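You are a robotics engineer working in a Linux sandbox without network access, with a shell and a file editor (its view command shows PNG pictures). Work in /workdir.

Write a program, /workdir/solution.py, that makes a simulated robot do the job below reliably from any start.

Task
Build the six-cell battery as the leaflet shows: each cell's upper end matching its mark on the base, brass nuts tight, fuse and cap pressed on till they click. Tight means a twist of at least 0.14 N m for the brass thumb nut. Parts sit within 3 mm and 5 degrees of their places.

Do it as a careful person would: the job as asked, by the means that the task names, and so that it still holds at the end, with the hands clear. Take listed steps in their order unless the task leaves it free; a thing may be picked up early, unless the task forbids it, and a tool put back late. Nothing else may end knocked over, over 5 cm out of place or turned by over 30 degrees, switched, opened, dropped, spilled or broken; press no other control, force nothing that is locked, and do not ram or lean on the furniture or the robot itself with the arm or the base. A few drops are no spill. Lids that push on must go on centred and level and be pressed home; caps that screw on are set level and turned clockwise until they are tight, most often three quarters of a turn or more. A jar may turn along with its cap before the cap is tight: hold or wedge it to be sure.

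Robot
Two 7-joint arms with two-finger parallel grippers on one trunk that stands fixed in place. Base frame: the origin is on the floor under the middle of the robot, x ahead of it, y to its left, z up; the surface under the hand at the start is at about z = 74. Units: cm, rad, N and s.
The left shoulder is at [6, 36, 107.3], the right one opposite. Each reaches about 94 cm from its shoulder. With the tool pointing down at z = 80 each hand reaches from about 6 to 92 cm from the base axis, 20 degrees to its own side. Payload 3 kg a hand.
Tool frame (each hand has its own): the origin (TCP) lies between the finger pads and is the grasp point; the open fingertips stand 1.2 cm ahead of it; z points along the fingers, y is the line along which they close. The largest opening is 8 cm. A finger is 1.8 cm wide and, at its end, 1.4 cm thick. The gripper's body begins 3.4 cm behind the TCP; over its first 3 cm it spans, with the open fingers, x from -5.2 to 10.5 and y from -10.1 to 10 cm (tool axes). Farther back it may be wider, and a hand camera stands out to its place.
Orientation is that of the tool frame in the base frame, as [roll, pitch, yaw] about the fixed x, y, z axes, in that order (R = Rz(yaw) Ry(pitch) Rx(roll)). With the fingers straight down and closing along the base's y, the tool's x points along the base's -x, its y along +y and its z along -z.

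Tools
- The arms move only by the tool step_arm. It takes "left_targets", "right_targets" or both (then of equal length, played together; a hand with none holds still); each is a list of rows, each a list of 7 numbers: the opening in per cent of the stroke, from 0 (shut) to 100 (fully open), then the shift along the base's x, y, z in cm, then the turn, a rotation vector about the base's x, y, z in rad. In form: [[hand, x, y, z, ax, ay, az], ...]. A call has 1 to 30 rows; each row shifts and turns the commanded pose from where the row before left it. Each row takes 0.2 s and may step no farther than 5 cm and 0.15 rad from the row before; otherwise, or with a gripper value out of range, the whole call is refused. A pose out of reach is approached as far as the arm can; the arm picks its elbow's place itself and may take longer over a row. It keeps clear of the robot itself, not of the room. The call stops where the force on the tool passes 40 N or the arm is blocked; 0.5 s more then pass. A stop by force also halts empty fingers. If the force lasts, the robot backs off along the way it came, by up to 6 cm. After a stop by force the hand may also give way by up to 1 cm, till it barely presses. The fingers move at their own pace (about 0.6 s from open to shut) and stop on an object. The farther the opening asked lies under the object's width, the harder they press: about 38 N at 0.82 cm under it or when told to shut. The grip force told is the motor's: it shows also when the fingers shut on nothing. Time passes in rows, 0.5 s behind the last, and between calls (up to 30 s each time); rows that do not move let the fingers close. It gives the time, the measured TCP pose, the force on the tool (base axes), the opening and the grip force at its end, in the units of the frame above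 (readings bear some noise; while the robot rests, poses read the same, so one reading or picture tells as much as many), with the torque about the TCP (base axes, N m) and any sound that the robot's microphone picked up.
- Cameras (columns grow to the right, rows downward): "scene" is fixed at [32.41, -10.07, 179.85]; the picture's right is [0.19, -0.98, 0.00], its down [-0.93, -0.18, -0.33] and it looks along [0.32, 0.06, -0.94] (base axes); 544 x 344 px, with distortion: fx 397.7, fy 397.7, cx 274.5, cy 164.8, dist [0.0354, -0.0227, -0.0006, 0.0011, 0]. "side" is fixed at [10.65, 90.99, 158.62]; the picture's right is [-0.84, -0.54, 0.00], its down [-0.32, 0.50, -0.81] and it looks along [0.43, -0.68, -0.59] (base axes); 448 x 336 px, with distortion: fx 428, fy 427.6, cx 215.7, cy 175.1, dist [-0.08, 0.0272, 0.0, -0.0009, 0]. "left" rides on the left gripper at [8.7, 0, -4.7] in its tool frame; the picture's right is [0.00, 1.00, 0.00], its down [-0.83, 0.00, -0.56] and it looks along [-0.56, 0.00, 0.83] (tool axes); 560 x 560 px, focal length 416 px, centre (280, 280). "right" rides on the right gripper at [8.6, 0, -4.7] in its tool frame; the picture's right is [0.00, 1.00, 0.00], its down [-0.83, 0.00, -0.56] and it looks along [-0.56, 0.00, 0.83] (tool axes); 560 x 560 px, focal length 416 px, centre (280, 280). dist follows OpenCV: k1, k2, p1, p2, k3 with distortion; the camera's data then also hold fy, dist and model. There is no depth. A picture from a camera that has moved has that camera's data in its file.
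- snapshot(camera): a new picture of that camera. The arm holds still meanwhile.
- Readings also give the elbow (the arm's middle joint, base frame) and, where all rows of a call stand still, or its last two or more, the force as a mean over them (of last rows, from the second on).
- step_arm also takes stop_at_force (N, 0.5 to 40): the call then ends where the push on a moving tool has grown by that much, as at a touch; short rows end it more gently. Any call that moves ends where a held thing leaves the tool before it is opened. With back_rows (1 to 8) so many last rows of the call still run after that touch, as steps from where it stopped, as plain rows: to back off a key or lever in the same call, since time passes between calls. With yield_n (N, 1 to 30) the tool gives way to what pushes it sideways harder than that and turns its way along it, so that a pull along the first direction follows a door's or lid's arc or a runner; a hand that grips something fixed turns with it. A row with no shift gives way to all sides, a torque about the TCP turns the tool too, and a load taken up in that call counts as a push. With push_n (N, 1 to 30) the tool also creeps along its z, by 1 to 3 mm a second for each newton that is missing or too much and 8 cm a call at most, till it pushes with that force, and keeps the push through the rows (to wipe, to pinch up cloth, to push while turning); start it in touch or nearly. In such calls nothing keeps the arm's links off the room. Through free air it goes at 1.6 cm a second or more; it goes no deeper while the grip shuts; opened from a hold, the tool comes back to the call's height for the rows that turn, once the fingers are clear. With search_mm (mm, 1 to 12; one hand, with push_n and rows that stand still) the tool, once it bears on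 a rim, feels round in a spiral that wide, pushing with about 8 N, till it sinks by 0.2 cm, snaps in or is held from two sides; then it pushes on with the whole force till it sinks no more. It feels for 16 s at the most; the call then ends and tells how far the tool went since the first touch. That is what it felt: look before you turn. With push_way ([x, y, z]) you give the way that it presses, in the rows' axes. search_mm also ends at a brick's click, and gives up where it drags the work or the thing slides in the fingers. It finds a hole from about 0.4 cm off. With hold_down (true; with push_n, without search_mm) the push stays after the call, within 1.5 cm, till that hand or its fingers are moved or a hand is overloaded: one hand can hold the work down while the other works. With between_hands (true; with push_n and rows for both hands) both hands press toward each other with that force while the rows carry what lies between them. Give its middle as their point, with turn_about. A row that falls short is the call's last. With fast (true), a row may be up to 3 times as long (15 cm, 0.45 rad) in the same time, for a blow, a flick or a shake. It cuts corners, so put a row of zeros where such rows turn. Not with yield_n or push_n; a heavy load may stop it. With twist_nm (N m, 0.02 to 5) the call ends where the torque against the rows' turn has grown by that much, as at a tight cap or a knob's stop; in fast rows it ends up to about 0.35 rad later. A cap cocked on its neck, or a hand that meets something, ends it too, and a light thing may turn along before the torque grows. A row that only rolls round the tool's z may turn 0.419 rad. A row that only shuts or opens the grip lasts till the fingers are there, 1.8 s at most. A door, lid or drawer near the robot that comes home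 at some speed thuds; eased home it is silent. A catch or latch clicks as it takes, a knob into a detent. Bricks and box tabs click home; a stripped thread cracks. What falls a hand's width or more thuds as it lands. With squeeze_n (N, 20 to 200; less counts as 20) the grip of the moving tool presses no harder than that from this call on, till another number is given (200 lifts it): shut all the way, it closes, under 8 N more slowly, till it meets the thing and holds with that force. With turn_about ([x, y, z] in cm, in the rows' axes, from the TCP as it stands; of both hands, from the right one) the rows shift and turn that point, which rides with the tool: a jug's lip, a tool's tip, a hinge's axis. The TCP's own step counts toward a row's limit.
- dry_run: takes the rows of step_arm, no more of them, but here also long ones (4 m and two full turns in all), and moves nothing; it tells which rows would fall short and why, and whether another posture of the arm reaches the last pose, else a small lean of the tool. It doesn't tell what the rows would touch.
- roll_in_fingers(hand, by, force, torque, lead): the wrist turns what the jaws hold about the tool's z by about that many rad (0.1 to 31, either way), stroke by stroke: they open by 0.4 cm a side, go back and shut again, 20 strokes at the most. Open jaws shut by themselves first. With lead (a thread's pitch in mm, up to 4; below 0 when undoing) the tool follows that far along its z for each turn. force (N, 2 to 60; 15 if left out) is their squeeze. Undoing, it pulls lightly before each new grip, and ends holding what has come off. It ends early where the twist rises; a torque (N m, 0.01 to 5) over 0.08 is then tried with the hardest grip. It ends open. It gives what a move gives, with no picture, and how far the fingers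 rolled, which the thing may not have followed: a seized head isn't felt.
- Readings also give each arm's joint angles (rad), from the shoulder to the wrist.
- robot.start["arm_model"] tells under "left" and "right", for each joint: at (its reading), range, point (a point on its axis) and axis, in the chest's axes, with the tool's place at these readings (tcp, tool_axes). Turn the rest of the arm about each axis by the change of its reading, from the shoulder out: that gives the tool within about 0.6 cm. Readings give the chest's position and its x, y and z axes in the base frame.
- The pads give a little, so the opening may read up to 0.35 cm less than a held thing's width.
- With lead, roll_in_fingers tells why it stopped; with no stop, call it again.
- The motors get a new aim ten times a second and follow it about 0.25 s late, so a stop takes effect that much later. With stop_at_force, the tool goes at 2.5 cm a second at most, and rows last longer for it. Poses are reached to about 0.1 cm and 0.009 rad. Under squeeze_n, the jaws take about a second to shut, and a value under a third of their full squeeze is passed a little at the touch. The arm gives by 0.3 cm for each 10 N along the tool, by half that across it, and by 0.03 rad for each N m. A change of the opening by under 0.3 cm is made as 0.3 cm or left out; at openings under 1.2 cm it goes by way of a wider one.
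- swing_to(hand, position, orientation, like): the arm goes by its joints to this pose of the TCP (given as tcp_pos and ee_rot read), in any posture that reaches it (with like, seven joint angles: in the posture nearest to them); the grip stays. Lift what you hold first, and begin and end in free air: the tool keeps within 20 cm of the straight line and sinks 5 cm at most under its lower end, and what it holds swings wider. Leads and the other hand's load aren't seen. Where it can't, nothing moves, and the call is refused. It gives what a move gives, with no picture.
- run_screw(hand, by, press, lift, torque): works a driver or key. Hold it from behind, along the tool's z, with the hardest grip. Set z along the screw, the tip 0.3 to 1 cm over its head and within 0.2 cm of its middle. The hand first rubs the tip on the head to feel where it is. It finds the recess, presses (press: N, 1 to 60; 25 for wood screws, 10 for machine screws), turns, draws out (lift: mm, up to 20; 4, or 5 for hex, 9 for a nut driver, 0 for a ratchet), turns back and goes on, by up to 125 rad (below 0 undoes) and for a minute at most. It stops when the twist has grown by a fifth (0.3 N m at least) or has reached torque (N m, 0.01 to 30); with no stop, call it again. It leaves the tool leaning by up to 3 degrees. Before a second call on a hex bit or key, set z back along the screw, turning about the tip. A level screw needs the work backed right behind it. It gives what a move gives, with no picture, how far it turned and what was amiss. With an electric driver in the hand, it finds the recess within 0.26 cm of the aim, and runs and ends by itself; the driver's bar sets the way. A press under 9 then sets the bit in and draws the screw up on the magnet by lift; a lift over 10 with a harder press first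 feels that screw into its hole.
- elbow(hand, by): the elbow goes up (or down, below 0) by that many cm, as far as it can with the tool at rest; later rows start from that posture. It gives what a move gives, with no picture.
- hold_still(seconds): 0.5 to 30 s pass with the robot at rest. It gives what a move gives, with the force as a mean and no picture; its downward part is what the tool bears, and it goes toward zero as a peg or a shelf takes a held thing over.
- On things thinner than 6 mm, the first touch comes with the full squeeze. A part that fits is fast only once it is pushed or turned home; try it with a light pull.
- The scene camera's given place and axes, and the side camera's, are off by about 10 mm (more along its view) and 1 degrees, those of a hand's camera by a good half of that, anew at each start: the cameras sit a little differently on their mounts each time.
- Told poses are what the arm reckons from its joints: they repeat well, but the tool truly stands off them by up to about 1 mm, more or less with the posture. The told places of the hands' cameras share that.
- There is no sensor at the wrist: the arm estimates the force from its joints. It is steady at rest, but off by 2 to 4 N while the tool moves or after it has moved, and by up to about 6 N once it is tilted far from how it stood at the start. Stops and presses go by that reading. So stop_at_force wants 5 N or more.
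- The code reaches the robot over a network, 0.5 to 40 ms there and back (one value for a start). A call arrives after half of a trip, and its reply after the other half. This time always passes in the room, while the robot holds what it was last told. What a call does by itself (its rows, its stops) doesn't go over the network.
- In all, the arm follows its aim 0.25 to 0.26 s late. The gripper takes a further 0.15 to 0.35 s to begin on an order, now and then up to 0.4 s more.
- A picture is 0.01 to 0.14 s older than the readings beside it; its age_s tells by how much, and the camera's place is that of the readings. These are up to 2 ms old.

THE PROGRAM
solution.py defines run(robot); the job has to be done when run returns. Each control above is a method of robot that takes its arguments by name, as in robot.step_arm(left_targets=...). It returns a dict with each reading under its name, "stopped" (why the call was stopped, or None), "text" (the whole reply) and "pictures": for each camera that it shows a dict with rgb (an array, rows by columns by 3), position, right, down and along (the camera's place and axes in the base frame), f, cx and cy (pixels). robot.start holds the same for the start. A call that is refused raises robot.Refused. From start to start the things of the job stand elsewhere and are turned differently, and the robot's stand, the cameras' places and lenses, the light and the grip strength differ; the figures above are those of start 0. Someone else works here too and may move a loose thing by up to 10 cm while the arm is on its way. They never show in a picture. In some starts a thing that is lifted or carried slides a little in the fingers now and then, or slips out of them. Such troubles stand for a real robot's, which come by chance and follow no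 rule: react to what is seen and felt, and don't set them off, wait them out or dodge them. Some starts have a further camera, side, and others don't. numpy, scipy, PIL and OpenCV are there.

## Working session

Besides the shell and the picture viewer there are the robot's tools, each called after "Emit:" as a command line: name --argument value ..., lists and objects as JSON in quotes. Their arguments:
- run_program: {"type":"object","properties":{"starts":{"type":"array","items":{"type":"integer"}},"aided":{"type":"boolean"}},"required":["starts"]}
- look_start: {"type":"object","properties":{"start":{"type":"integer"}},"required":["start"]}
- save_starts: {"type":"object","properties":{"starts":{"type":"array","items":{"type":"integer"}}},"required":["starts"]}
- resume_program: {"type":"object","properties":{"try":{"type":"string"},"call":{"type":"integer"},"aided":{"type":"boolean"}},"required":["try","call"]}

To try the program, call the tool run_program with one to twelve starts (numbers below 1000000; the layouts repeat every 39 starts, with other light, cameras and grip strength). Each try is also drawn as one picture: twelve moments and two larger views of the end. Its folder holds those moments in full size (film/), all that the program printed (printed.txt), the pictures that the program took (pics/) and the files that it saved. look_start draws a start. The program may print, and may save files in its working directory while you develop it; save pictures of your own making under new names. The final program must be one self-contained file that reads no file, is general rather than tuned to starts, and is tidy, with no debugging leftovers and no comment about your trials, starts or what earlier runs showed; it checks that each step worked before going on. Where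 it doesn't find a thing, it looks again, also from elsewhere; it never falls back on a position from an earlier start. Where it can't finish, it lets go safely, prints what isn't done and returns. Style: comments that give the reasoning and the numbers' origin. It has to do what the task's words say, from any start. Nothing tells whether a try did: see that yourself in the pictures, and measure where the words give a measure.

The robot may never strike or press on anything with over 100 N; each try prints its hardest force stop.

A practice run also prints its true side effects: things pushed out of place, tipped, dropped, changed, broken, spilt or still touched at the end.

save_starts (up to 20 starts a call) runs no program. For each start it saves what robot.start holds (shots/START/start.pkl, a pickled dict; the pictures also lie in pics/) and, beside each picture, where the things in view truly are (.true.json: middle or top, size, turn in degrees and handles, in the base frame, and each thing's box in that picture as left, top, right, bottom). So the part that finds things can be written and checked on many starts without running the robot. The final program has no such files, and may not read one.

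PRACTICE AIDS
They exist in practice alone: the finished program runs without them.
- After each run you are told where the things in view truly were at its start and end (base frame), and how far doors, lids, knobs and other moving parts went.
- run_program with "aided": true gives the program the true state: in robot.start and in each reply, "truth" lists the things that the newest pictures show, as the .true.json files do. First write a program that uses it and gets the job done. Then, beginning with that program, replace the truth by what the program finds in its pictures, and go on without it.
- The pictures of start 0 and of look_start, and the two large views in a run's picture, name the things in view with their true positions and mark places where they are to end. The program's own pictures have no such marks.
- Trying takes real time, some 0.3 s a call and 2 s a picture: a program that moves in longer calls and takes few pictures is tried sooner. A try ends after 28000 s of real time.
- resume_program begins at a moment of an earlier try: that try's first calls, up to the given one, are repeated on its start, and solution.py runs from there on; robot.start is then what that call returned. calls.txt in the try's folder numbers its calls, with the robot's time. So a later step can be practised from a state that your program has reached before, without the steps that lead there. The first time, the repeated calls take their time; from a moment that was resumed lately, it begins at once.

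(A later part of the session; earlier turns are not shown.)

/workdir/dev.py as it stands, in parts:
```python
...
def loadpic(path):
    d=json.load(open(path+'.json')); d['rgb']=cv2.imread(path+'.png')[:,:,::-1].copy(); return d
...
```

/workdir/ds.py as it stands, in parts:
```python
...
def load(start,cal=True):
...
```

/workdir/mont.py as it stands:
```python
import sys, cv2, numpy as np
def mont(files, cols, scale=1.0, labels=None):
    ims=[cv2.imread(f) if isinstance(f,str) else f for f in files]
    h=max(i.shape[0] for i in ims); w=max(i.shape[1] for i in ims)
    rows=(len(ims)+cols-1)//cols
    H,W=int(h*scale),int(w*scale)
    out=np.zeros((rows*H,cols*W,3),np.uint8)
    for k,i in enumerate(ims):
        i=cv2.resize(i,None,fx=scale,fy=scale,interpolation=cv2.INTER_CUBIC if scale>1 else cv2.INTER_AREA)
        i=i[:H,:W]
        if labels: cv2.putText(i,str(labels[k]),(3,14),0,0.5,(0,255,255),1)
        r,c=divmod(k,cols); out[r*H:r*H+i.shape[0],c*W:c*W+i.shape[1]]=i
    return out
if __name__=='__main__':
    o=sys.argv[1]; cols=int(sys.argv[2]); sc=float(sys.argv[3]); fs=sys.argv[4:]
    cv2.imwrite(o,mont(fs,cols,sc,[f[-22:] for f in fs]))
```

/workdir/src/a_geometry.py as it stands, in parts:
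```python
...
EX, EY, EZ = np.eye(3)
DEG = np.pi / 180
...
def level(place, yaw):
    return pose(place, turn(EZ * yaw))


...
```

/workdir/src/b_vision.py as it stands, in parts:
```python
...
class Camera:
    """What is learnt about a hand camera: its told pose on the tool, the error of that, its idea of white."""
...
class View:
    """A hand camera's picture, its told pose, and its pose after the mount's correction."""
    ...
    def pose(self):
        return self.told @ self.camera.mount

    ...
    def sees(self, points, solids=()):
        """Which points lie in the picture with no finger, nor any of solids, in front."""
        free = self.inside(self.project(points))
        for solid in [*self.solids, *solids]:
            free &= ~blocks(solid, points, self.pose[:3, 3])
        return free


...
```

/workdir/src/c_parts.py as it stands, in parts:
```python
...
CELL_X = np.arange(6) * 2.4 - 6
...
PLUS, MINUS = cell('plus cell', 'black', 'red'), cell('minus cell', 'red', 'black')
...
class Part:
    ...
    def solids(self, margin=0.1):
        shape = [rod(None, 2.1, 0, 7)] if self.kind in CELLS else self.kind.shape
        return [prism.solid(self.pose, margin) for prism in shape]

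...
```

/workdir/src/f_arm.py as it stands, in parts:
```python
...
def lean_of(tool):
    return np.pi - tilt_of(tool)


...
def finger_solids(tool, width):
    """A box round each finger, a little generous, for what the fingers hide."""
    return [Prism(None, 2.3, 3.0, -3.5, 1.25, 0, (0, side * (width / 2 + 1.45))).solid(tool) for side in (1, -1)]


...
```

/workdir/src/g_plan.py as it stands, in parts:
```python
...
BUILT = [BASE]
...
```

View /workdir/pics/a.png

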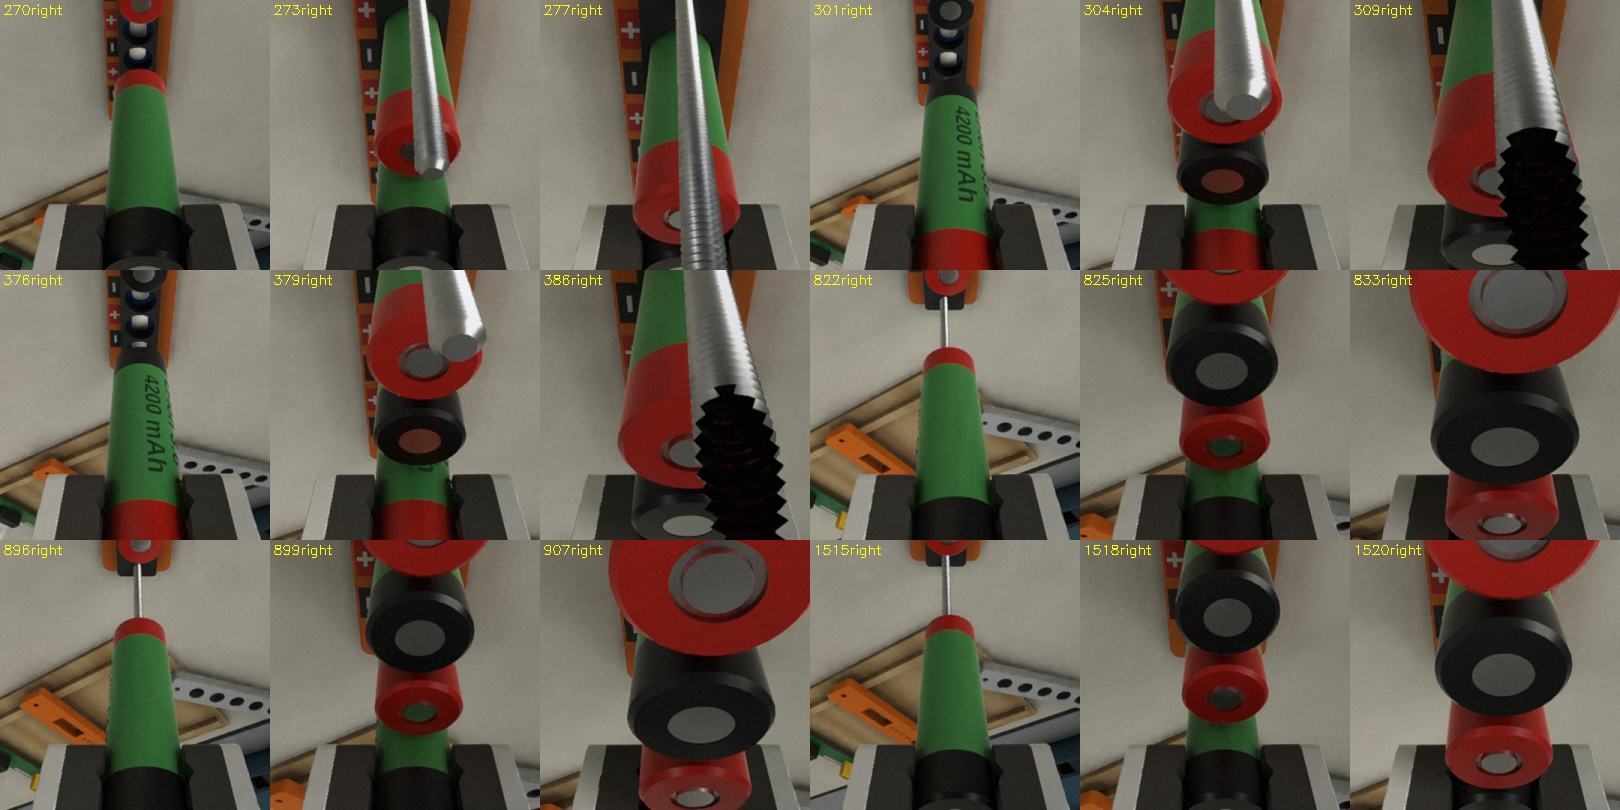

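```bash
cd /workdir && sed -n 420,520p src/i_build.py; cat src/z_run.py; sed -n 60,92p src/d_find.py
```

```text
            self.released = self.seen_on(step, 1.5) is not None
            bench.loose = [part for part in bench.loose if not (self.released and part in there)]
        self.stale = False

    def persist(self, move):
        """Repeat a move until it says that it is done, looking the bench over after any trouble.

        Twenty troubles are five surveys from each of the places; more would show nothing new."""
        troubles = []
        for _ in range(100):
            checkpoint(self)  #DBG
            try:
                if self.stale:
                    self.look_over()
                for arm in self.arms:
                    arm.straighten()
                if move():
                    return
            # A ValueError is a measurement that had nothing to go on, such as a fit with no view of its part.
            except (Trouble, ValueError, self.rig.robot.Refused) as trouble:
                log('TROUBLE', trouble, __import__('traceback').format_exc() * isinstance(trouble, ValueError))  #DBG
                truth(self, 'all')  #DBG
                self.stale = True
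                troubles.append(str(trouble))
                if len(troubles) == 20:
                    break
                print(f'Looking again, as {trouble}.')
        raise Failure(troubles[-1] if troubles else 'the moves led nowhere')

    def build(self):
        self.persist(self.place_base)
        self.persist(self.clear_site)
        for step in STEPS[self.done:]:
            if step.kind is FUSE and not self.tight:
                self.tighten_nuts()
            self.persist(self.advance)

    def withdraw(self):
        """Set down whatever a hand still holds, and take both hands well clear."""
        for attempt in range(6):
            arm = self.holder()
            try:
                if arm and attempt < 3:
                    self.set_aside(arm, None)
                elif arm:
                    # With no better spot, the part goes back to where it was taken from.
                    self.set_down(arm, arm.load.pose @ inverse(arm.held))
                else:
                    for arm in sorted(self.arms, key=lambda arm: arm.parked):
                        arm.park()
                    return
            except (Trouble, ValueError, self.rig.robot.Refused) as trouble:
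                print(f'While withdrawing: {trouble}.')
def run(robot):
    robot = prepare(robot)  #DBG
    job = Job(robot)
    restore(job)  #DBG
    try:
        job.build()
        print('The battery is built.')
    except (Failure, robot.Refused) as failure:
        left = [step.kind.name for step in STEPS[job.done:]] + ['tightening the nuts'] * (not job.tight)
        print(f'Stopped because {failure}. Not done: {", ".join(left)}.')
    job.withdraw()
    truth(job, 'all')  #DBG
            best = np.maximum(best, score)
    floor = max(0.08, 0.3 * best.max())
    while count and best.max() > floor:
        peak = np.unravel_index(best.argmax(), MAP_SIZE)
        shelf, yaw = found[peak]
        yield level((*MAP_XY[peak], TABLE + shelf), yaw) @ pose(-apply(lie, kind.middle) * (1, 1, 0)) @ lie, best[peak]
        cv2.circle(best, (int(peak[1]), int(peak[0])), int((1.3 + length / 4) / MAP_STEP), 0, -1)
        count -= 1


def painted_share(kind, views, where, hidden_by=()):
    """How much of the part's surface shows its own paint, if the part is there."""
    shares = [np.zeros(1)]
    solids = [prism.solid(where, -0.04) for prism in kind.shape]
    for k, faces in enumerate(kind.faces):
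        faces = faces[::len(kind.surface) // 400 + 1]
        points, normals = apply(where, faces[:, :3]), faces[:, 3:] @ where[:3, :3].T
        for view in views:
            seen = points[np.sum(unit(view.pose[:3, 3] - points) * normals, axis=1) > 0.3]
            seen = seen[view.sees(seen, [*solids[:k], *solids[k + 1:], *hidden_by])]
            if len(seen):
                colours, paint = view.colours(view.project(seen)[None]), kind.shape[k].paint
                # Warm light cancels the grey's blue tinge; but the table is neutral too, so that counts less.
                neutral = 0.7 * likeness(colours, 'neutral') if paint == 'grey' else 0
                shares.append(np.maximum(likeness(colours, paint), neutral)[0])
    return float(np.concatenate(shares).mean())


# Scores of confirm: bare table gets under 0.15, a part that is plainly in view over 0.6.
PRESENT, PLAIN = 0.22, 0.6


def confirm(kind, views, guess, spread, reaches, hidden_by=(), frame=None, shape=None):
```

```bash
cd /workdir && sed -n 1,98p src/g_plan.py; sed -n 166,500p src/g_plan.py
```

```text
# ---------------------------------------------------------------------------
# Planning: how to take a part, and how to hold the tool where it goes.
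# Choices are ranked by costs, which are judgements and not measures: 0.1 is a matter of
# taste, 1 is a noticeable risk (as a lean of 30 degrees is), and 4 or more is a last resort.
# ---------------------------------------------------------------------------

def strip_holds(width, thickness):
    # Held 4 cm toward the camera, a strip has its near post under the camera's strut,
    # where the hand is highest, so it can be guided far down the posts.
    return [((x * np.cos(yaw), 0, thickness / 2), yaw + np.pi, width, thickness / 2 - 0.2, 0.1 * abs(x - 4))
            for x in (4, 3, 5.5, 7, 8.2, 1.5, 0, -2, -4, -6.5, -8.2) for yaw in (0, np.pi)]


ALL_ROUND = np.arange(24) * 15 * DEG
# Ways to hold each kind: the point between the pads, the tool's yaw, the width there, the
# least height of the fingertips over the part's underside, and a cost.
HOLDS = {
    BASE: [((x, 0, 8.5), yaw, 0.5, 7.8, 0) for x in (-POST_X, POST_X) for yaw in (np.pi / 2, -np.pi / 2)],
    LINK: strip_holds(2.8, 0.6), BLACK: strip_holds(2.8, 1.2), GREY: strip_holds(2.8, 1.2),
    COVER: strip_holds(3.2, 1.0),
    # The board is too thin for its edges; it is held by its fuse block, or else by its socket.
    # By their ends, these can be taken even if the board has rolled over far.
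    BOARD: [((x, 0, 1.0), k * np.pi / 2, widths[k % 2], 0.5, cost + (0.3 * (x * (1 - k) > 0), 2)[k % 2])
            for x, widths, cost in ((FUSE_X, (1.4, 3.6), 0), (SOCKET_X, (0.84, 1.6), 1.5)) for k in range(4)],
    # Held this high, a cell stands in its hole before the hand comes down to the posts.
    **{kind: [((0, 0, 6.1), yaw, 2.1, 5.2, 0) for yaw in ALL_ROUND] for kind in CELLS},
    NUT: [((0, 0, 0.75), yaw, 1.95, 0.18, 0) for yaw in ALL_ROUND],
    CAP: [((0, 0, 1.0), k * np.pi / 2, (1.35, 2.15)[k % 2], 0.5, (0.3, 0)[k % 2]) for k in range(4)],
    FUSE: [*[((0, -0.35, 0.45), yaw, 2.85, 0.13, 0) for yaw in (np.pi / 2, -np.pi / 2)],
           *[((0, 0, 0.45), yaw, 3.2, 0.13, 0.5) for yaw in (0, np.pi)]],
}
# Leans about the line of closing. Over the table the camera comes down at 25 degrees one way,
# the box on the hand's back at 45 the other way.
PITCHES = np.array([0, 8, -8, 15, -15, 23, -23, 31, -31, 39, -39, 48, -48]) * DEG
# Turns (about the tool's x and z) off a square grip; the jaws bring the part round as they shut.
SKEWS = np.array([(0, 0), (9, 0), (-9, 0), (17, 0), (-17, 0), (26, 0), (-26, 0), (0, 22), (0, -22),
                  (12, 22), (12, -22), (-12, 22), (-12, -22)]) * DEG


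def toppled_holds(kind, lie):
    """Holds for a toppled part, in its rest frame: across it, best at its top end, or from top to bottom.

    The latter may be off its middle, for what has rolled up against something.
    A strip is held toward one end, which leaves the other end for the other hand."""
    if kind.long:
        holds = []
        for x in (-6.5, SOCKET_X) if kind is BOARD else (-6.5, -4, 4, 6.5):
            section = apply(lie, kind.surface[np.abs(kind.surface[:, 0] - x) < 0.7])
            middle, (_, width, height) = (section.min(0) + section.max(0)) / 2, np.ptp(section, axis=0)
            floor = max(middle[2] - 0.6, min(middle[2] - 0.2, 0.4))
            holds += [(middle, yaw, width, floor, 0.1 * abs(x)) for yaw in (0, np.pi) if width > 0.5]
        return holds
    length, width, height = np.ptp(apply(lie, kind.corners), axis=0)
    floor = max(height / 2 - 0.8, 0.1)
    places = ((2.5, 0), (0, 1), (-2.5, 1.2)) if kind in CELLS else ((0, 0),)
    return [*[((x, 0, height / 2), yaw, width, floor, cost) for x, cost in places for yaw in (0, np.pi)],
            *[((0, y, height / 2), yaw, length, floor, (kind in CELLS) + 2 * abs(y))
              for y in (0, 0.4 * width, -0.4 * width) for yaw in (np.pi / 2, -np.pi / 2)]]


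class Grasp:
    """One way to take a part: the tool's pose, and the part's pose in the shut jaws."""

    def __init__(self, part, hold, pitch, skew):
        point, yaw, self.width, floor, cost = hold
        self.part, self.square = part, not skew.any()
        lie = part.kind.lie(part.pose)
        # The lower corner of a fingertip, 0.9 from its middle, just keeps its height.
        ahead = TIP - (point[2] - floor - 0.9 * abs(np.sin(pitch))) / np.cos(pitch)
        centred = inverse(lie) @ pose(point, tool_axes(yaw, lean_toward(yaw, pitch)))
        self.opening = min(self.width + 1.2 + 1.5 * abs(skew[1]), STROKE)
        tool = part.pose @ centred @ pose(axes=turn((skew[0], 0, skew[1]))) @ pose((0, 0, -ahead))
        # A finger that dips beside the part has to stay over what the part rests on.
        rests_on = max(apply(part.pose, part.kind.corners)[:, 2].min(), TABLE - 0.1) + 0.05
        lowest = apply(tool, finger_points(self.opening))[:, 2].min()
        shallow = max(rests_on - lowest, 0) / max(-tool[2, 2], 0.3)
        self.tool = tool @ pose((0, 0, -shallow))
        self.held = inverse(centred @ pose((0, 0, -ahead - shallow)))
        self.bite, self.tips = point[2] * 2 - floor - shallow, apply(self.tool, [(0, y, TIP) for y in (-2, 2)])
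        self.cost = cost + 2 * lean_of(tool) + 4 * np.abs(skew).sum() + 2 * shallow
        if toppled(lie) and not part.kind.long:
            # What counts more is the tool's lean after a quarter turn toward upright; 75 degrees is too much.
            self.cost += 6 * min(lean_of(centred) - tilt_of(lie) + np.pi / 2, 75 * DEG) - 1.5 * lean_of(tool) - 5


def grasps(part, skewed):
    """Square grasps, or skewed ones, that leave the pads at least 3 mm of the part."""
    kind = BASE if part.kind in BUILT else part.kind
    if kind in (BASE, *CELLS) and skewed:
        return []
    skews = SKEWS[1:None if kind in (CAP, FUSE) else 7] if skewed else SKEWS[:1]
    holds = toppled_holds(kind, kind.lie(part.pose)) if toppled(part.pose) else HOLDS[kind]
    found = [Grasp(part, hold, pitch, skew) for hold in holds for skew in skews
             for pitch in PITCHES[:1 if kind is BASE else None]]
    return [grasp for grasp in found if grasp.bite > 0.3]


def crowding(relief, tool, opening):
def puts(arm, held, step, battery, relief):
    """(cost, spin, height of release) for all clear ways to put a held part on, cheapest first."""
    found = []
    for spin in step.spins(arm, battery, held):
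        tool = step.place(battery, step.seat, spin) @ inverse(held)
        # A nut is turned by the wrist, so it needs upright fingers; a fuse lay flat, so it can't have them.
        if abs(tool[2, 1]) > 0.12 or lean_of(tool) > {NUT: 4, FUSE: 72}.get(step.kind, 25) * DEG:
            continue
        # Only with the camera on top are the fuse's blades and its slots both seen edge on.
        if step.kind is FUSE and tool[2, 0] < 0:
            continue
        # The two lowest strips may be let go early: the posts guide them the rest of the way.
        early = max(0.3 - headroom(relief.wide, apply(tool, HAND)), 0)
        ends = [tool, step.place(battery, step.mouth + 2, spin) @ inverse(held)]
        if early > (5 if step.kind in (LINK, BLACK) else 0):
            continue
        # The cap's catch begins 2.5 mm over its seat; a click from there would lock it that high.
        early += 0.25 * (step.kind is CAP)
        if all(map(arm.might_reach, ends)) and arm.wrist_clear(relief, tool):
            lean = 0 if step.kind is FUSE else lean_of(tool)
            found.append((0.4 * early + lean + strain(arm, tool), spin, step.seat + early))
    return sorted(found)


def restings(kind, held, opening):
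    """(lie, tool pose in the rest frame) for the ways to set a held part down, most upright first.

    The tool leans about its line of closing as far as the table lets it. What is then less than
    30 degrees short of a side falls onto that side; a tall cell has to stand straight."""
    found = {}
    for pitch in np.arange(-70, 71) * DEG:
        tool = pose(axes=tool_axes(0, lean_toward(0, pitch)))
        low = apply(tool, np.vstack([apply(held, kind.corners), finger_points(opening)]))[:, 2].min()
        tool = shifted(tool, -low * EZ)
        flat = kind.flat(tool @ held, 0)
        askew, rank = tilt_of(kind.rest_frame(tool @ held)), round(tilt_of(flat) / np.pi * 2)
        if apply(tool, HAND)[:, 2].min() > 0.4 and askew < (6 if kind in CELLS else 30) * DEG:
            option = askew + 0.01 * abs(pitch), kind.lie(flat), inverse(kind.rest_frame(flat)) @ tool
            found[rank] = min(found.get(rank, option), option, key=lambda option: option[0])
    return [found[rank][1:] for rank in sorted(found) if rank < 2 or kind.long]


def meeting(giver):
    """(giver's tool pose, the other hand's grasp) for passing a strip on so that it is held from its top.

    The hands meet high over the table's middle, with the strip pointing away from the robot."""
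    kind, taker, options = giver.load.kind, giver.other, []
    for yaw, roll in itertools.product((0, np.pi), np.arange(8) * np.pi / 4):
        part = Part(kind, level((48, 0, 100), yaw) @ pose(axes=turn(roll * EX)) @ pose(-kind.middle))
        giving = part.pose @ inverse(giver.held)
        own = cKDTree(apply(giving, np.vstack([HAND, finger_points(giver.width + 1.3)])))
        for hold in HOLDS[kind]:
            grasp = Grasp(Part(kind, pose(90 * EZ)), hold, 0, np.zeros(2))
            grasp.part, grasp.tool = part, part.pose @ inverse(grasp.held)
            hands = (giver, giving), (taker, grasp.tool)
            # Each hand points toward the other one's side, and stays 1.5 cm from it.
            if (all(arm.sign * tool[1, 2] < -0.3 and arm.might_reach(tool) for arm, tool in hands)
                    and own.query(apply(grasp.tool, np.vstack([HAND, finger_points(grasp.width + 2)])))[0].min() > 1.5):
                near = max(8 - distance(giving[:3, 3], grasp.tool[:3, 3]), 0)
                options.append((hold[-1] + near + sum(lean_of(tool) ** 2 + 0.2 * tool[0, 0] for _, tool in hands),
                                giving, grasp))
    return next((option[1:] for option in sorted(options, key=lambda option: option[0])[:6]
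                 if giver.reaches(option[1]) and taker.reaches(option[2].tool)), None)


class Bench:
    """What is known to lie where, and the choices that follow from it."""

    # Setting a part down and taking it again is worth about this much in the costs above.
    DETOUR = 2.0

    def __init__(self, arms):
        self.arms, self.room, self.battery, self.loose = arms, None, None, []
        # The fingertips' places in grasps that came to nothing, and finds that a close look disproved.
        self.blocked, self.decoys = [], []
        self.setbacks = 0

    def setback(self, grasp, why):
        """Note a grasp that came to nothing, so that another is preferred next time. Gives the trouble."""
        self.blocked += list(grasp.tips)
        self.setbacks += 1
        return Trouble(why)

    def relief(self, without=None):
        return Relief(self.room, [part for part in (self.battery, *self.loose) if part is not without])

    def hiding(self, part):
        return hiding([other for other in (self.battery, *self.loose) if other is not part], part.middle)

    def picks(self, part, relief, skewed):
        """(cost, arm, grasp) for all clear ways to take a part, cheapest first."""
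        found = []
        for grasp in grasps(part, skewed):
            able = [arm for arm in self.arms if arm.might_reach(grasp.tool)]
            # The last 3 cm go along the fingers, so that stretch is checked at both ends.
            if able and crowding(relief, grasp.tool @ pose((0, 0, -3)), grasp.opening) is not None:
                cost = crowding(relief, grasp.tool, grasp.opening)
                if cost is not None:
                    cost += sum(np.exp(-np.linalg.norm(grasp.tips - place, axis=1).min() / 2) for place in self.blocked)
                    sight = np.linspace(part.middle + EZ, apply(grasp.tool, CAMERA[:3, 3] - 5 * EZ), 20)
                    cost += 1.5 * (headroom(relief.narrow, sight) < 0)
                    found += [(grasp.cost + cost + strain(arm, grasp.tool), arm, grasp) for arm in able]
        return sorted(found, key=lambda pick: pick[0])

    def any_pick(self, part, relief):
        """The cheapest way to take a part that the robot's dry run allows, or None."""
        found = self.picks(part, relief, False)
        if not found or found[0][0] > 1.5:
            found = sorted(found + self.picks(part, relief, True), key=lambda pick: pick[0])
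        return next((pick for pick in found[:12] if pick[1].reaches(pick[2].tool)), None)

    def direct_pick(self, part, step, without, tries=8):
        """The same, among the ways that let the part go straight on to its place."""
        relief, ways = self.relief(without), []
        for cost, arm, grasp in self.picks(part, relief, False):
            for more, spin, height in puts(arm, grasp.held, step, self.battery.pose, relief):
                goal = step.place(self.battery.pose, height, spin) @ inverse(grasp.held)
                ways.append((cost + more, arm, grasp, goal))
        return next((way[:3] for way in sorted(ways, key=lambda way: way[0])[:tries]
                     if way[1].reaches(way[2].tool, shifted(way[3], 5 * EZ), way[3])), None)

    def next_pick(self, step, parts):
        """The best way to take one of the parts, or else to take something that is in its way."""
        options = [self.direct_pick(part, step, part) for part in parts if step]
        options = [option for option in options if option]
        if min([option[0] for option in options], default=9) > self.DETOUR:
            others = filter(None, [self.any_pick(part, self.relief(part)) for part in parts])
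            options += [(cost + self.DETOUR, arm, grasp) for cost, arm, grasp in others]
        if min([option[0] for option in options], default=9) > 2 * self.DETOUR:
            options += [option for part in parts for option in self.clearing_picks(part)]
        return min(options, key=lambda option: option[0], default=None)

    def clearing_picks(self, part):
        """Ways to take a neighbour that keeps the hand from a part."""
        near = {other: Relief(self.room, [other]) for other in self.loose
                if other is not part and other.gap(part.middle) < 18}
        fixed = Relief(self.room, [self.battery] * (part is not self.battery))
        ways = []
        for cost, _, grasp in [*self.picks(part, fixed, False)[:60], *self.picks(part, fixed, True)[:60]]:
            blockers = [other for other, relief in near.items() if crowding(relief, grasp.tool, grasp.opening) is None]
            if blockers:
                ways.append((cost + 1.5 * self.DETOUR * len(blockers), blockers))
        tried = []
        for cost, blockers in sorted(ways, key=lambda way: way[0]):
            for other in blockers:
                if other not in tried:
                    tried.append(other)
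                    pick = self.any_pick(other, self.relief(other))
                    if pick:
                        return [(cost + pick[0], *pick[1:])]
        return []

    def best_drag(self, part):
        """(cost, arm, tool pose, shift) for drawing a part to where it can be taken, or None.

        The shut fingertips bear on its top, so the hand may stand at any turn, and needs no room beside it.
        They lean a little, as their edges grip better than their flat ends."""
        if part.kind in CELLS and not toppled(part.pose):
            return None
        relief, points = self.relief(part), part.points
        touches = []
        for x, yaw, pitch in itertools.product((0, 5, -5)[:3 if part.kind.long else 1], ALL_ROUND, PITCHES[1:]):
            place = apply(part.pose, part.kind.middle + x * EX)
            place[2] = points[np.linalg.norm(points[:, :2] - place[:2], axis=1) < 1.2, 2].max()
            axes = tool_axes(yaw, lean_toward(yaw, pitch))
            tool = pose(place - axes @ (0.9 * np.sign(pitch), 0, TIP), axes)
            cost = crowding(relief, tool, 0)
            if cost is not None:
                touches += [(cost + abs(pitch) + 0.1 * abs(x) + strain(arm, tool), arm, tool)
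                            for arm in self.arms if arm.might_reach(tool)]
        touches.sort(key=lambda touch: touch[0])
        ways = []
        for bearing, length in itertools.product(ALL_ROUND[::2], (3, 6, 10)):
            shift = length * np.array([np.cos(bearing), np.sin(bearing), 0])
            # Its first centimetre aside, the way has to be no higher than what the part lies on.
            swept = (points[::8] * (1, 1, 0) + np.linspace(shift / length, shift, length)[:, None]).reshape(-1, 3)
            swept[:, 2] = points[:, 2].min() + 0.3
            if headroom(relief.narrow, swept) > 0:
                in_the_way = np.mean(relief.clutter[map_cells(swept)] > swept[:, 2] - TABLE)
                ways.append((0.1 * length + 10 * in_the_way, shift))
        best = np.inf,
        for cost, shift in sorted(ways, key=lambda way: way[0]):
            pick = cost < best[0] - 1 and self.picks(Part(part.kind, shifted(part.pose, shift)), relief, False)
            for more, arm, tool in touches[:40] if pick else ():
                end = shifted(tool, shift)
                total = cost + pick[0][0] + more
                if total < best[0] and crowding(relief, end, 0) is not None and arm.reaches(tool, end):
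                    best = total, arm, tool, shift
        return best if best[0] < np.inf else None

    def best_put(self, arm, step):
        """(spin, height of release) for the part in the hand, or None if it can't go on as it is held."""
        for _, spin, height in puts(arm, arm.held, step, self.battery.pose, self.relief(arm.load)):
            goal = step.place(self.battery.pose, height, spin) @ inverse(arm.held)
            if arm.reaches(shifted(goal, 5 * EZ), goal):
                return spin, height
        return None

    def best_spot(self, arm, part, lie, resting, opening, first_cost, judge, cramped=False):
        """(cost, tool pose) for setting a part down on the bare table, or None.

        first_cost rates a spot quickly; judge, which is slow, rates the part lying there.
        cramped leaves less room round the part, and goes beyond the middle that both hands reach well."""
        relief = self.relief(part)
        taken = cv2.dilate(((relief.narrow > 0) | ~self.room.bare).astype(np.uint8), disc(0.6 if cramped else 1.5))
        footprint = apply(lie, part.kind.surface[::len(part.kind.surface) // 150])
        options = []
        xs, ys = ((36, 78), (-40, 37)) if cramped else ((40, 74), (-30, 27))
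        for x, y in itertools.product(np.arange(*xs, 2.0), np.arange(*ys, 2.0)):
            here = []
            for yaw in yaw_of(part.pose) + np.arange(12) * 30 * DEG:
                spot = level((x, y, TABLE), yaw)
                tool = spot @ resting
                if not taken[map_cells(apply(spot, footprint))].any() and arm.might_reach(tool):
                    cost = crowding(relief, tool, opening)
                    if cost is not None and arm.wrist_clear(relief, tool):
                        lying = Part(part.kind, spot @ lie)
                        here.append((cost + strain(arm, tool) + first_cost(lying), tool, lying))
            options += sorted(here, key=lambda option: option[0])[:None if part.kind.alike or toppled(lie) else 1]
        best = np.inf, None
        for cost, tool, lying in sorted(options, key=lambda option: option[0])[:60]:
            # Good enough is good enough: each judgement takes a few dry runs.
            if cost + 1.0 > best[0]:
                break
            cost += judge(lying)
            if cost < best[0] and arm.reaches(shifted(tool, 8 * EZ), tool):
                best = cost, tool
        return None if best[1] is None else best

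    def staging_spot(self, arm, step):
        """Where to set the part in the hand down: ready for this step, or else out of the way."""
        part = arm.load
        others = [cKDTree(other.points[::20, :2]) for other in (self.battery, *self.loose) if other is not part]
        finished = Relief(self.room, [Part(BUILT[-1], self.battery.pose), *[p for p in self.loose if p is not part]])
        wanted = step and part.kind is step.kind

        def first_cost(lying):
            # The hand is 20 cm wide, so parts within half of that hinder each other, tall ones most.
            gaps = np.array([tree.query(lying.middle[:2])[0] for tree in others])
            tall = part.kind in CELLS and not wanted
            # The place that it has just been taken from was no good.
            again = distance(lying.middle, part.middle) < 4
            return (again + 0.02 * distance(lying.middle[:2], (56, 0)) + 0.15 * max(11 - gaps[0], 0)
                    + (0.2 if tall else 0.02) * np.maximum(12 - gaps, 0).sum())

        def judge(lying):
            ready = wanted and not toppled(lying.pose)
            pick = self.direct_pick(lying, step, part, 2) if ready else self.any_pick(lying, finished)
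            return pick[0] if pick else 20

        opening = min(arm.width + 1.2, STROKE)
        spots = (self.best_spot(arm, part, *way, opening, first_cost, judge, cramped)
                 for way in restings(part.kind, arm.held, opening) for cramped in (False, True))
        return next(filter(None, spots), None)

    def awkwardness(self, base):
        """A quick cost for building where a base stands: too far, too near, or hemming parts in."""
        posts = apply(base.pose, [(x, 0, 0) for x in (-POST_X, POST_X)])
        far = max(distance(post[:2], arm.shoulder[:2]) for post in posts for arm in self.arms)
        ring = (posts[:, None] + 13 * np.array([EX, -EX, EY, -EY])).reshape(-1, 3)
        gaps = [np.linalg.norm(np.maximum(np.abs(apply(inverse(base.pose), part.middle)[:2]) - (9, 0), 0))
                for part in self.loose]
        # Upright fingers reach 80 cm from a shoulder; 4 are kept in hand.
        return (0.6 * max(far - 76, 0) + 0.5 * max(38 - posts[:, 0].min(), 0)
                + 0.5 * max(self.room.leaflets[map_cells(ring)].max() - 6, 0)
                + 0.3 * np.maximum(8 - np.array(gaps), 0).sum())

    def dead_ends(self, base):
        """A slow cost for what could not be done at all with the base standing there."""
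        relief, fuse = Relief(self.room, [Part(BUILT[-1], base.pose)]), STEPS[-2]
        held = Grasp(Part(FUSE, pose(TABLE * EZ)), HOLDS[FUSE][0], 23 * DEG, np.zeros(2)).held
        fuse_fits = any(arm.reaches(fuse.place(base.pose, height, spin) @ inverse(held)) for arm in self.arms
                        for _, spin, height in puts(arm, held, fuse, base.pose, relief))
        relief = Relief(self.room, [base])
        stuck = [part for part in self.loose if base.gap(part.middle) < 12
                 and not any(self.picks(part, relief, skewed) for skewed in (False, True))]
        return 10 * (len(stuck) + (not fuse_fits))

    def better_site(self):
        """(arm, grasp, tool pose) for moving the base to a handier place, or None if it may stay."""
        base = self.battery
        staying = self.awkwardness(base) + self.dead_ends(base)
        if staying < 1.5 * self.DETOUR:
            return None

        def first_cost(other):
            move = difference(base.pose, other.pose)
            return self.awkwardness(other) + 0.06 * np.linalg.norm(move[:2]) + 0.5 * abs(move[5])

        options = []
        for cost, arm, grasp in self.picks(base, self.relief(base), False)[:3]:
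            spot = arm.reaches(grasp.tool) and self.best_spot(
                arm, base, np.eye(4), inverse(grasp.held), grasp.opening, first_cost, self.dead_ends)
            if spot and cost + spot[0] + 0.5 * self.DETOUR < staying:
                options.append((cost + spot[0], arm, grasp, spot[1]))
        return min(options, key=lambda option: option[0])[1:] if options else None

    def hemmed_in(self):
        """The loose parts that would be a good deal harder to take once the battery is built."""
        def cost(part, battery):
            return min([pick[0] for pick in self.picks(part, Relief(self.room, [battery]), False)], default=9)

        built = Part(BUILT[-1], self.battery.pose)
        return [part for part in self.loose if part.kind not in (LINK, BLACK) and self.battery.gap(part.middle) < 12
                and cost(part, built) > cost(part, self.battery) + (0.3 if part.kind is NUT else 1.2)]
```

```bash
cd /workdir && cat > tmp/side.py <<'EOF'
# for each cell insertion of final-build runs: on which side of the cell was the camera (F free side, R over the row)
import sys,glob,json,numpy as np
a=-0.5975; Rc=np.array([[np.cos(a),0,np.sin(a)],[0,1,0],[-np.sin(a),0,np.cos(a)]])@np.array([[0,-1,0],[1,0,0],[0,0,1]])
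for run in sorted(g for p in sys.argv[1:] for g in glob.glob('/workdir/runs/'+p+'*')):
    fs=[f for f in sorted(glob.glob(run+'/pics/*.json'),key=lambda f:int(f.split('/')[-1].split('_')[0])) if not f.split('/')[-1].startswith('000')]; P=[];X=[]
    for f in fs:
        j=json.load(open(f)); R=np.column_stack([j[k] for k in ('right','down','along')])@Rc.T
        P.append(np.array(j['position'])-R@np.array([8.572,0,-4.748])); X.append(R[:,0])
    P=np.array(P); z=P[:,2]
    ins=[k for k in range(len(P)-2) if np.ptp(P[k:k+3,:2],axis=0).max()<1.1 and 0.4<z[k]-z[k+1]<12 and z[k+1]-z[k+2]>0.1 and (k<2 or 9<np.linalg.norm(P[k-1,:2]-P[k-2,:2])<14) and z[k+1]<84.8 and z[k+2]<83]
    d=P[ins[-1],:2]-P[ins[0],:2]; d/=np.linalg.norm(d)
    print(run[-12:],'yaw %4.0f'%np.degrees(np.arctan2(d[1],d[0])),' '.join('%s%s%d:%s'%('F' if X[k][:2]@d>0 else 'R',fs[k].split('_')[-1][0],round((P[k,:2]-P[ins[0],:2])@d/2.4),fs[k].split('/')[-1].split('_')[0]) for k in ins))
EOF
python3 tmp/side.py 057 058; grep -n "def wrist_turn" -B3 -A32 src/f_arm.py; grep -n "def might_reach" -A22 src/f_arm.py; grep -n "def look" -A22 src/f_arm.py
```

```text
057_start251 yaw   89 Fl0:300 Rr1:342 Rr2:378 Fl3:435 Fl4:469 Fl5:528
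057_start252 yaw  -29 Rl0:210 Fr1:251 Fr2:290 Fr3:329 Fr4:364 Fr5:402
057_start253 yaw  -21 Rl0:211 Fr1:272 Fr2:309 Fr3:338 Fr4:372 Fr5:401
057_start254 yaw  -93 Rl0:212 Fr1:254 Fr2:290 Fr3:327 Fr4:399 Fr5:433
057_start255 yaw  -28 Rl0:305 Fr1:354 Rl2:393 Fr3:433 Fr4:467 Fr5:497
057_start256 yaw -143 Fr0:307 Fr1:348 Fr2:383 Fr3:419 Rl4:457 Fr5:498
057_start257 yaw  164 Fl0:208 Fl1:253 Fl2:301 Fl3:336 Fl4:365 Rr5:404
057_start258 yaw  -99 Fr0:300 Fr1:460 Fr2:493 Fr2:509 Fr2:524 Fr3:564 Fr4:601 Fr5:637
057_start259 yaw  -88 Fr0:217 Fr1:257 Fr2:286 Fr3:324 Rl4:365 Fr5:405
057_start260 yaw  -70 Fr0:218 Fr1:260 Fr2:300 Fr3:340 Fr4:381 Fr5:416
057_start261 yaw  -67 Rl0:267 Fr1:309 Rl2:346 Fr3:385 Fr4:422 Fr5:459
057_start262 yaw  -93 Fr0:213 Fr1:347 Fr2:387 Fr3:428 Fr4:464 Fr5:502
058_start263 yaw    8 Rl0:329 Rr1:381 Rl2:416 Rr3:457 Rl4:494 Rr5:529
058_start264 yaw   55 Rr0:225 Rr1:270 Rr2:301 Rr2:376 Rr2:451 Rr2:715 Rr3:752 Rr4:787 Rr5:822 Rr5:896 Rr5:969 Rr5:1043 Rr5:1228 Rr5:1302 Rr5:1371 Rr5:1442 Rr5:1515
058_start265 yaw  -92 Rl0:305 Fr1:351 Fr2:380 Fr3:421 Fr4:453 Fr5:485
058_start266 yaw -103 Fr0:290 Fr1:340 Fr2:378 Fr3:407 Fr4:445 Fr5:477
058_start267 yaw  -90 Fr0:221 Fr1:274 Fr2:313 Fr3:342 Fr4:376 Fr5:405
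058_start268 yaw   59 Fl0:374 Fl1:414 Rr2:454 Rr3:493 Rr4:526 Fl5:564
058_start269 yaw  -87 Fr0:425 Fr1:461 Fr2:490 Fr3:531 Fr4:566 Fr5:602
058_start270 yaw  -94 Fr0:394 Fr1:441 Fr2:482 Fr3:522 Fr4:554 Fr5:582
058_start271 yaw -126 Fr0:404 Fr1:443 Fr2:551 Fr3:591 Fr4:619 Fr5:653
058_start272 yaw  142 Fl0:311 Rr1:352 Fl2:389 Rr3:429 Rr4:462 Rr5:497
058_start273 yaw  -91 Rl0:352 Fr2:430 Fr3:467 Fr4:802
058_start274 yaw -173 Fr0:358 Fr1:396 Fr2:435 Fr3:470 Fr4:508 Fr5:546
128-    def bearing(self, place):
129-        return np.arctan2(*(place - self.shoulder)[1::-1])
130-
131:    def wrist_turn(self, target):
132-        """How far the last joint stands from the middle of its range, near enough.
133-
134-        That middle is 45 degrees inward of the line from the shoulder."""
135-        return wrap(yaw_and_lean(target[:3, :3])[0] - self.bearing(target[:3, 3]) + self.sign * 45 * DEG)
136-
137-    def upright(self, place, wrist_turn):
138-        """The axes of fingers that point down at a place, with the last joint turned by so much."""
139-        return tool_axes(self.bearing(place) - self.sign * 45 * DEG + wrist_turn)
140-
141-    def wrist(self, tool):
142-        """The wrist's centre: 20.7 behind the TCP and 8.8 off the tool's axis, toward the shoulder."""
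143-        along, outward = tool[:3, 2], unit((tool[:3, 3] - self.shoulder) * (1, 1, 0))
144-        return tool[:3, 3] - 20.7 * along - 8.8 * unit(outward - along * (outward @ along))
145-
146-    def wrist_clear(self, relief, tool):
147-        """Whether the wrist, a ball of 8 cm radius, stays over things; it comes low when the tool leans far."""
148-        return headroom(np.maximum(relief.wide, relief.clutter), self.wrist(tool) + 8 * BOWL) > 0.5
149-
150-    def reach_left(self, target):
151-        """By how much the wrist's centre stays within the arm's stretch, which is 71.9 by its model."""
152-        return 71.9 - distance(self.wrist(target), self.shoulder)
153-
154-    def might_reach(self, target):
155-        # The last joint turns 164 degrees each way; 10 are kept for the rough reckoning.
156-        return self.reach_left(target) > 0.8 and abs(self.wrist_turn(target)) < 154 * DEG
157-
158-    @property
159-    def parked(self):
160-        return distance(self.aim[:3, 3], self.home[:3, 3]) < 1
161-
162-    def way_home(self):
163-        # 100 is over everything, even with a cell in the hand.
154:    def might_reach(self, target):
155-        # The last joint turns 164 degrees each way; 10 are kept for the rough reckoning.
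156-        return self.reach_left(target) > 0.8 and abs(self.wrist_turn(target)) < 154 * DEG
157-
158-    @property
159-    def parked(self):
160-        return distance(self.aim[:3, 3], self.home[:3, 3]) < 1
161-
162-    def way_home(self):
163-        # 100 is over everything, even with a cell in the hand.
164-        return [] if self.parked else [at_height(self.aim, max(self.aim[2, 3], 100)), self.home]
165-
166-    def reaches(self, *targets):
167-        """Whether the robot's own dry run gets through these poses, once the other arm is parked."""
168-        def long_rows(arm, ends):
169-            return [tool for leg in zip([arm.aim, *ends], ends) for tool in arm.path(*leg)[::-6][::-1]]
170-
171-        first, then = long_rows(self.other, self.other.way_home()), long_rows(self, targets)
172-        rows = {self.side + '_targets': self.rows([self.aim] * len(first) + then)}
173-        if first:
174-            rows[self.other.side + '_targets'] = self.other.rows(first + first[-1:] * len(then))
175-        try:
176-            return 'every row is in reach' in self.rig.robot.dry_run(**rows)['text']
266:    def look(self, past_load=True):
267-        picture = self.rig.robot.snapshot(camera=self.side)['pictures'][self.side]
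268-        view = View(picture, self.camera, finger_solids(self.pose, self.width))
269-        self.compare(view)
270-        if self.load and past_load:
271-            view.solids += Part(self.load.kind, view.tool @ self.held).solids()
272-        keep(self, picture)  #DBG
273-        return view
```

```bash
cd /workdir && export PYTHONPATH=$PYTHONPATH:/workdir; cat > tmp/side2.py <<'EOF'
from dev import *
def load(run):
    run='runs/'+run+'/pics/'
    fs=[f for f in sorted(glob.glob(run+'*.png'),key=lambda f:int(f.split('/')[-1].split('_')[0])) if not f.split('/')[-1].startswith('000')]
    return fs,[int(f.split('/')[-1].split('_')[0]) for f in fs]
for run,yaw,cases in (('058_start264',55,((0,225),(1,270),(2,301),(2,715),(3,752),(4,787),(5,822),(5,1515))),('058_start263',8,((1,381),(2,416),(3,457),(4,494),(5,529))),('058_start267',-90,((0,221),(1,274),(2,313),(3,342),(4,376),(5,405)))):
    fs,ns=load(run); cam=Camera()
    for i,n in cases:
        out=[]
        for d in (0,1,2):
            v=View(loadpic(fs[ns.index(n)+d][:-4]),cam); v.solids=finger_solids(v.tool,2.05)
            t=v.tool; ax=t[:3,0]*(1,1,0); y=np.arctan2(ax[1],ax[0])
            if np.cos(y-yaw*DEG)<0: y+=np.pi
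            cellp=level(t[:3,3]-6.4*EZ,0); bat=Part(BUILT[2+i],level((*t[:2,3],74),y)@pose((-CELL_X[i],0,0)))
            out.append((round(t[2,3]-6.4-74,1),round(float(v.sees(Part(PLUS,cellp).points,bat.solids(-0.06)).mean()),2)))
        print(run,i,n,'lean',round(lean_of(t)/DEG),out)
EOF
python3 tmp/side2.py
```

```text
058_start264 0 225 lean 1 [(np.float64(12.4), 0.95), (np.float64(3.5), 0.81), (np.float64(1.7), 0.62)]
058_start264 1 270 lean 0 [(np.float64(12.1), 0.95), (np.float64(3.8), 0.52), (np.float64(2.0), 0.3)]
058_start264 2 301 lean 2 [(np.float64(11.7), 0.95), (np.float64(3.1), 0.43), (np.float64(1.5), 0.21)]
058_start264 2 715 lean 1 [(np.float64(11.9), 0.95), (np.float64(3.4), 0.46), (np.float64(1.7), 0.25)]
058_start264 3 752 lean 2 [(np.float64(12.1), 0.95), (np.float64(3.5), 0.48), (np.float64(1.7), 0.26)]
058_start264 4 787 lean 8 [(np.float64(12.2), 0.94), (np.float64(3.6), 0.53), (np.float64(2.2), 0.38)]
058_start264 5 822 lean 1 [(np.float64(12.1), 0.95), (np.float64(3.2), 0.45), (np.float64(1.6), 0.22)]
058_start264 5 1515 lean 1 [(np.float64(12.0), 0.95), (np.float64(3.6), 0.5), (np.float64(2.0), 0.31)]
058_start263 1 381 lean 1 [(np.float64(11.8), 0.95), (np.float64(3.2), 0.46), (np.float64(1.8), 0.26)]
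058_start263 2 416 lean 0 [(np.float64(11.5), 0.95), (np.float64(2.9), 0.42), (np.float64(1.6), 0.24)]
058_start263 3 457 lean 1 [(np.float64(11.8), 0.95), (np.float64(3.3), 0.46), (np.float64(1.7), 0.27)]
058_start263 4 494 lean 1 [(np.float64(12.4), 0.95), (np.float64(3.8), 0.52), (np.float64(2.0), 0.32)]
058_start263 5 529 lean 0 [(np.float64(12.3), 0.95), (np.float64(3.5), 0.48), (np.float64(1.7), 0.27)]
058_start267 0 221 lean 1 [(np.float64(12.5), 0.95), (np.float64(3.6), 0.95), (np.float64(1.9), 0.82)]
058_start267 1 274 lean 0 [(np.float64(11.6), 0.95), (np.float64(3.1), 0.95), (np.float64(1.5), 0.69)]
058_start267 2 313 lean 0 [(np.float64(11.7), 0.95), (np.float64(3.1), 0.95), (np.float64(1.6), 0.79)]
058_start267 3 342 lean 1 [(np.float64(11.9), 0.95), (np.float64(3.4), 0.95), (np.float64(1.8), 0.8)]
058_start267 4 376 lean 1 [(np.float64(11.9), 0.95), (np.float64(3.3), 0.8), (np.float64(1.7), 0.58)]
058_start267 5 405 lean 1 [(np.float64(11.9), 0.95), (np.float64(3.0), 0.78), (np.float64(1.5), 0.54)]
```

```bash
cd /workdir && export PYTHONPATH=$PYTHONPATH:/workdir; cat > tmp/pre.py <<'EOF'
# the last pictures before each survey of final-build runs -> pics/a.png ; args: RUN:first_call ...
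import sys,glob,json,cv2,numpy as np
rows=[]
for arg in sys.argv[1:]:
    name,first=arg.split(':'); run='/workdir/runs/'+name
    fs=[f for f in sorted(glob.glob(run+'/pics/*.png'),key=lambda f:int(f.split('/')[-1].split('_')[0])) if not f.split('/')[-1].startswith('000')]
    ns=[int(f.split('/')[-1].split('_')[0]) for f in fs]; z=np.array([json.load(open(f[:-3]+'json'))['position'][2] for f in fs])
    for k in range(3,len(fs)-12):
        if ns[k]>int(first) and z[k-1]<108 and (z[k:k+12]>108).all():
            print(name,ns[k-3:k+1],z[k-3:k].round(1))
            for d in (-3,-2,-1):
                im=cv2.resize(cv2.imread(fs[k+d]),(265,265),interpolation=cv2.INTER_AREA); cv2.putText(im,f'{name[-3:]} {ns[k+d]}',(3,14),0,0.5,(0,255,255),1); rows.append(im)
rows=rows[:36]; rows+=[rows[0]*0]*(-len(rows)%6)
cv2.imwrite('/workdir/pics/a.png',np.vstack([np.hstack(rows[k:k+6]) for k in range(0,len(rows),6)]))
EOF
python3 tmp/pre.py 058_start264:1660 058_start266:700 058_start271:900
```

```text
058_start264 [1894, 1901, 1908, 1913] [90.2 90.2 90.2]
058_start264 [2005, 2008, 2015, 2019] [98.3 90.3 90.1]
058_start264 [2074, 2077, 2085, 2089] [98.2 90.1 90.2]
058_start264 [2245, 2247, 2251, 2258] [84.9 84.8 79.4]
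058_start266 [918, 925, 933, 937] [90.3 90.4 90.2]
058_start266 [1133, 1136, 1143, 1147] [98.3 90.5 90.4]
058_start266 [1203, 1206, 1213, 1217] [98.2 90.6 90.3]
058_start271 [1218, 1221, 1228, 1232] [98.1 90.2 90.2]
```

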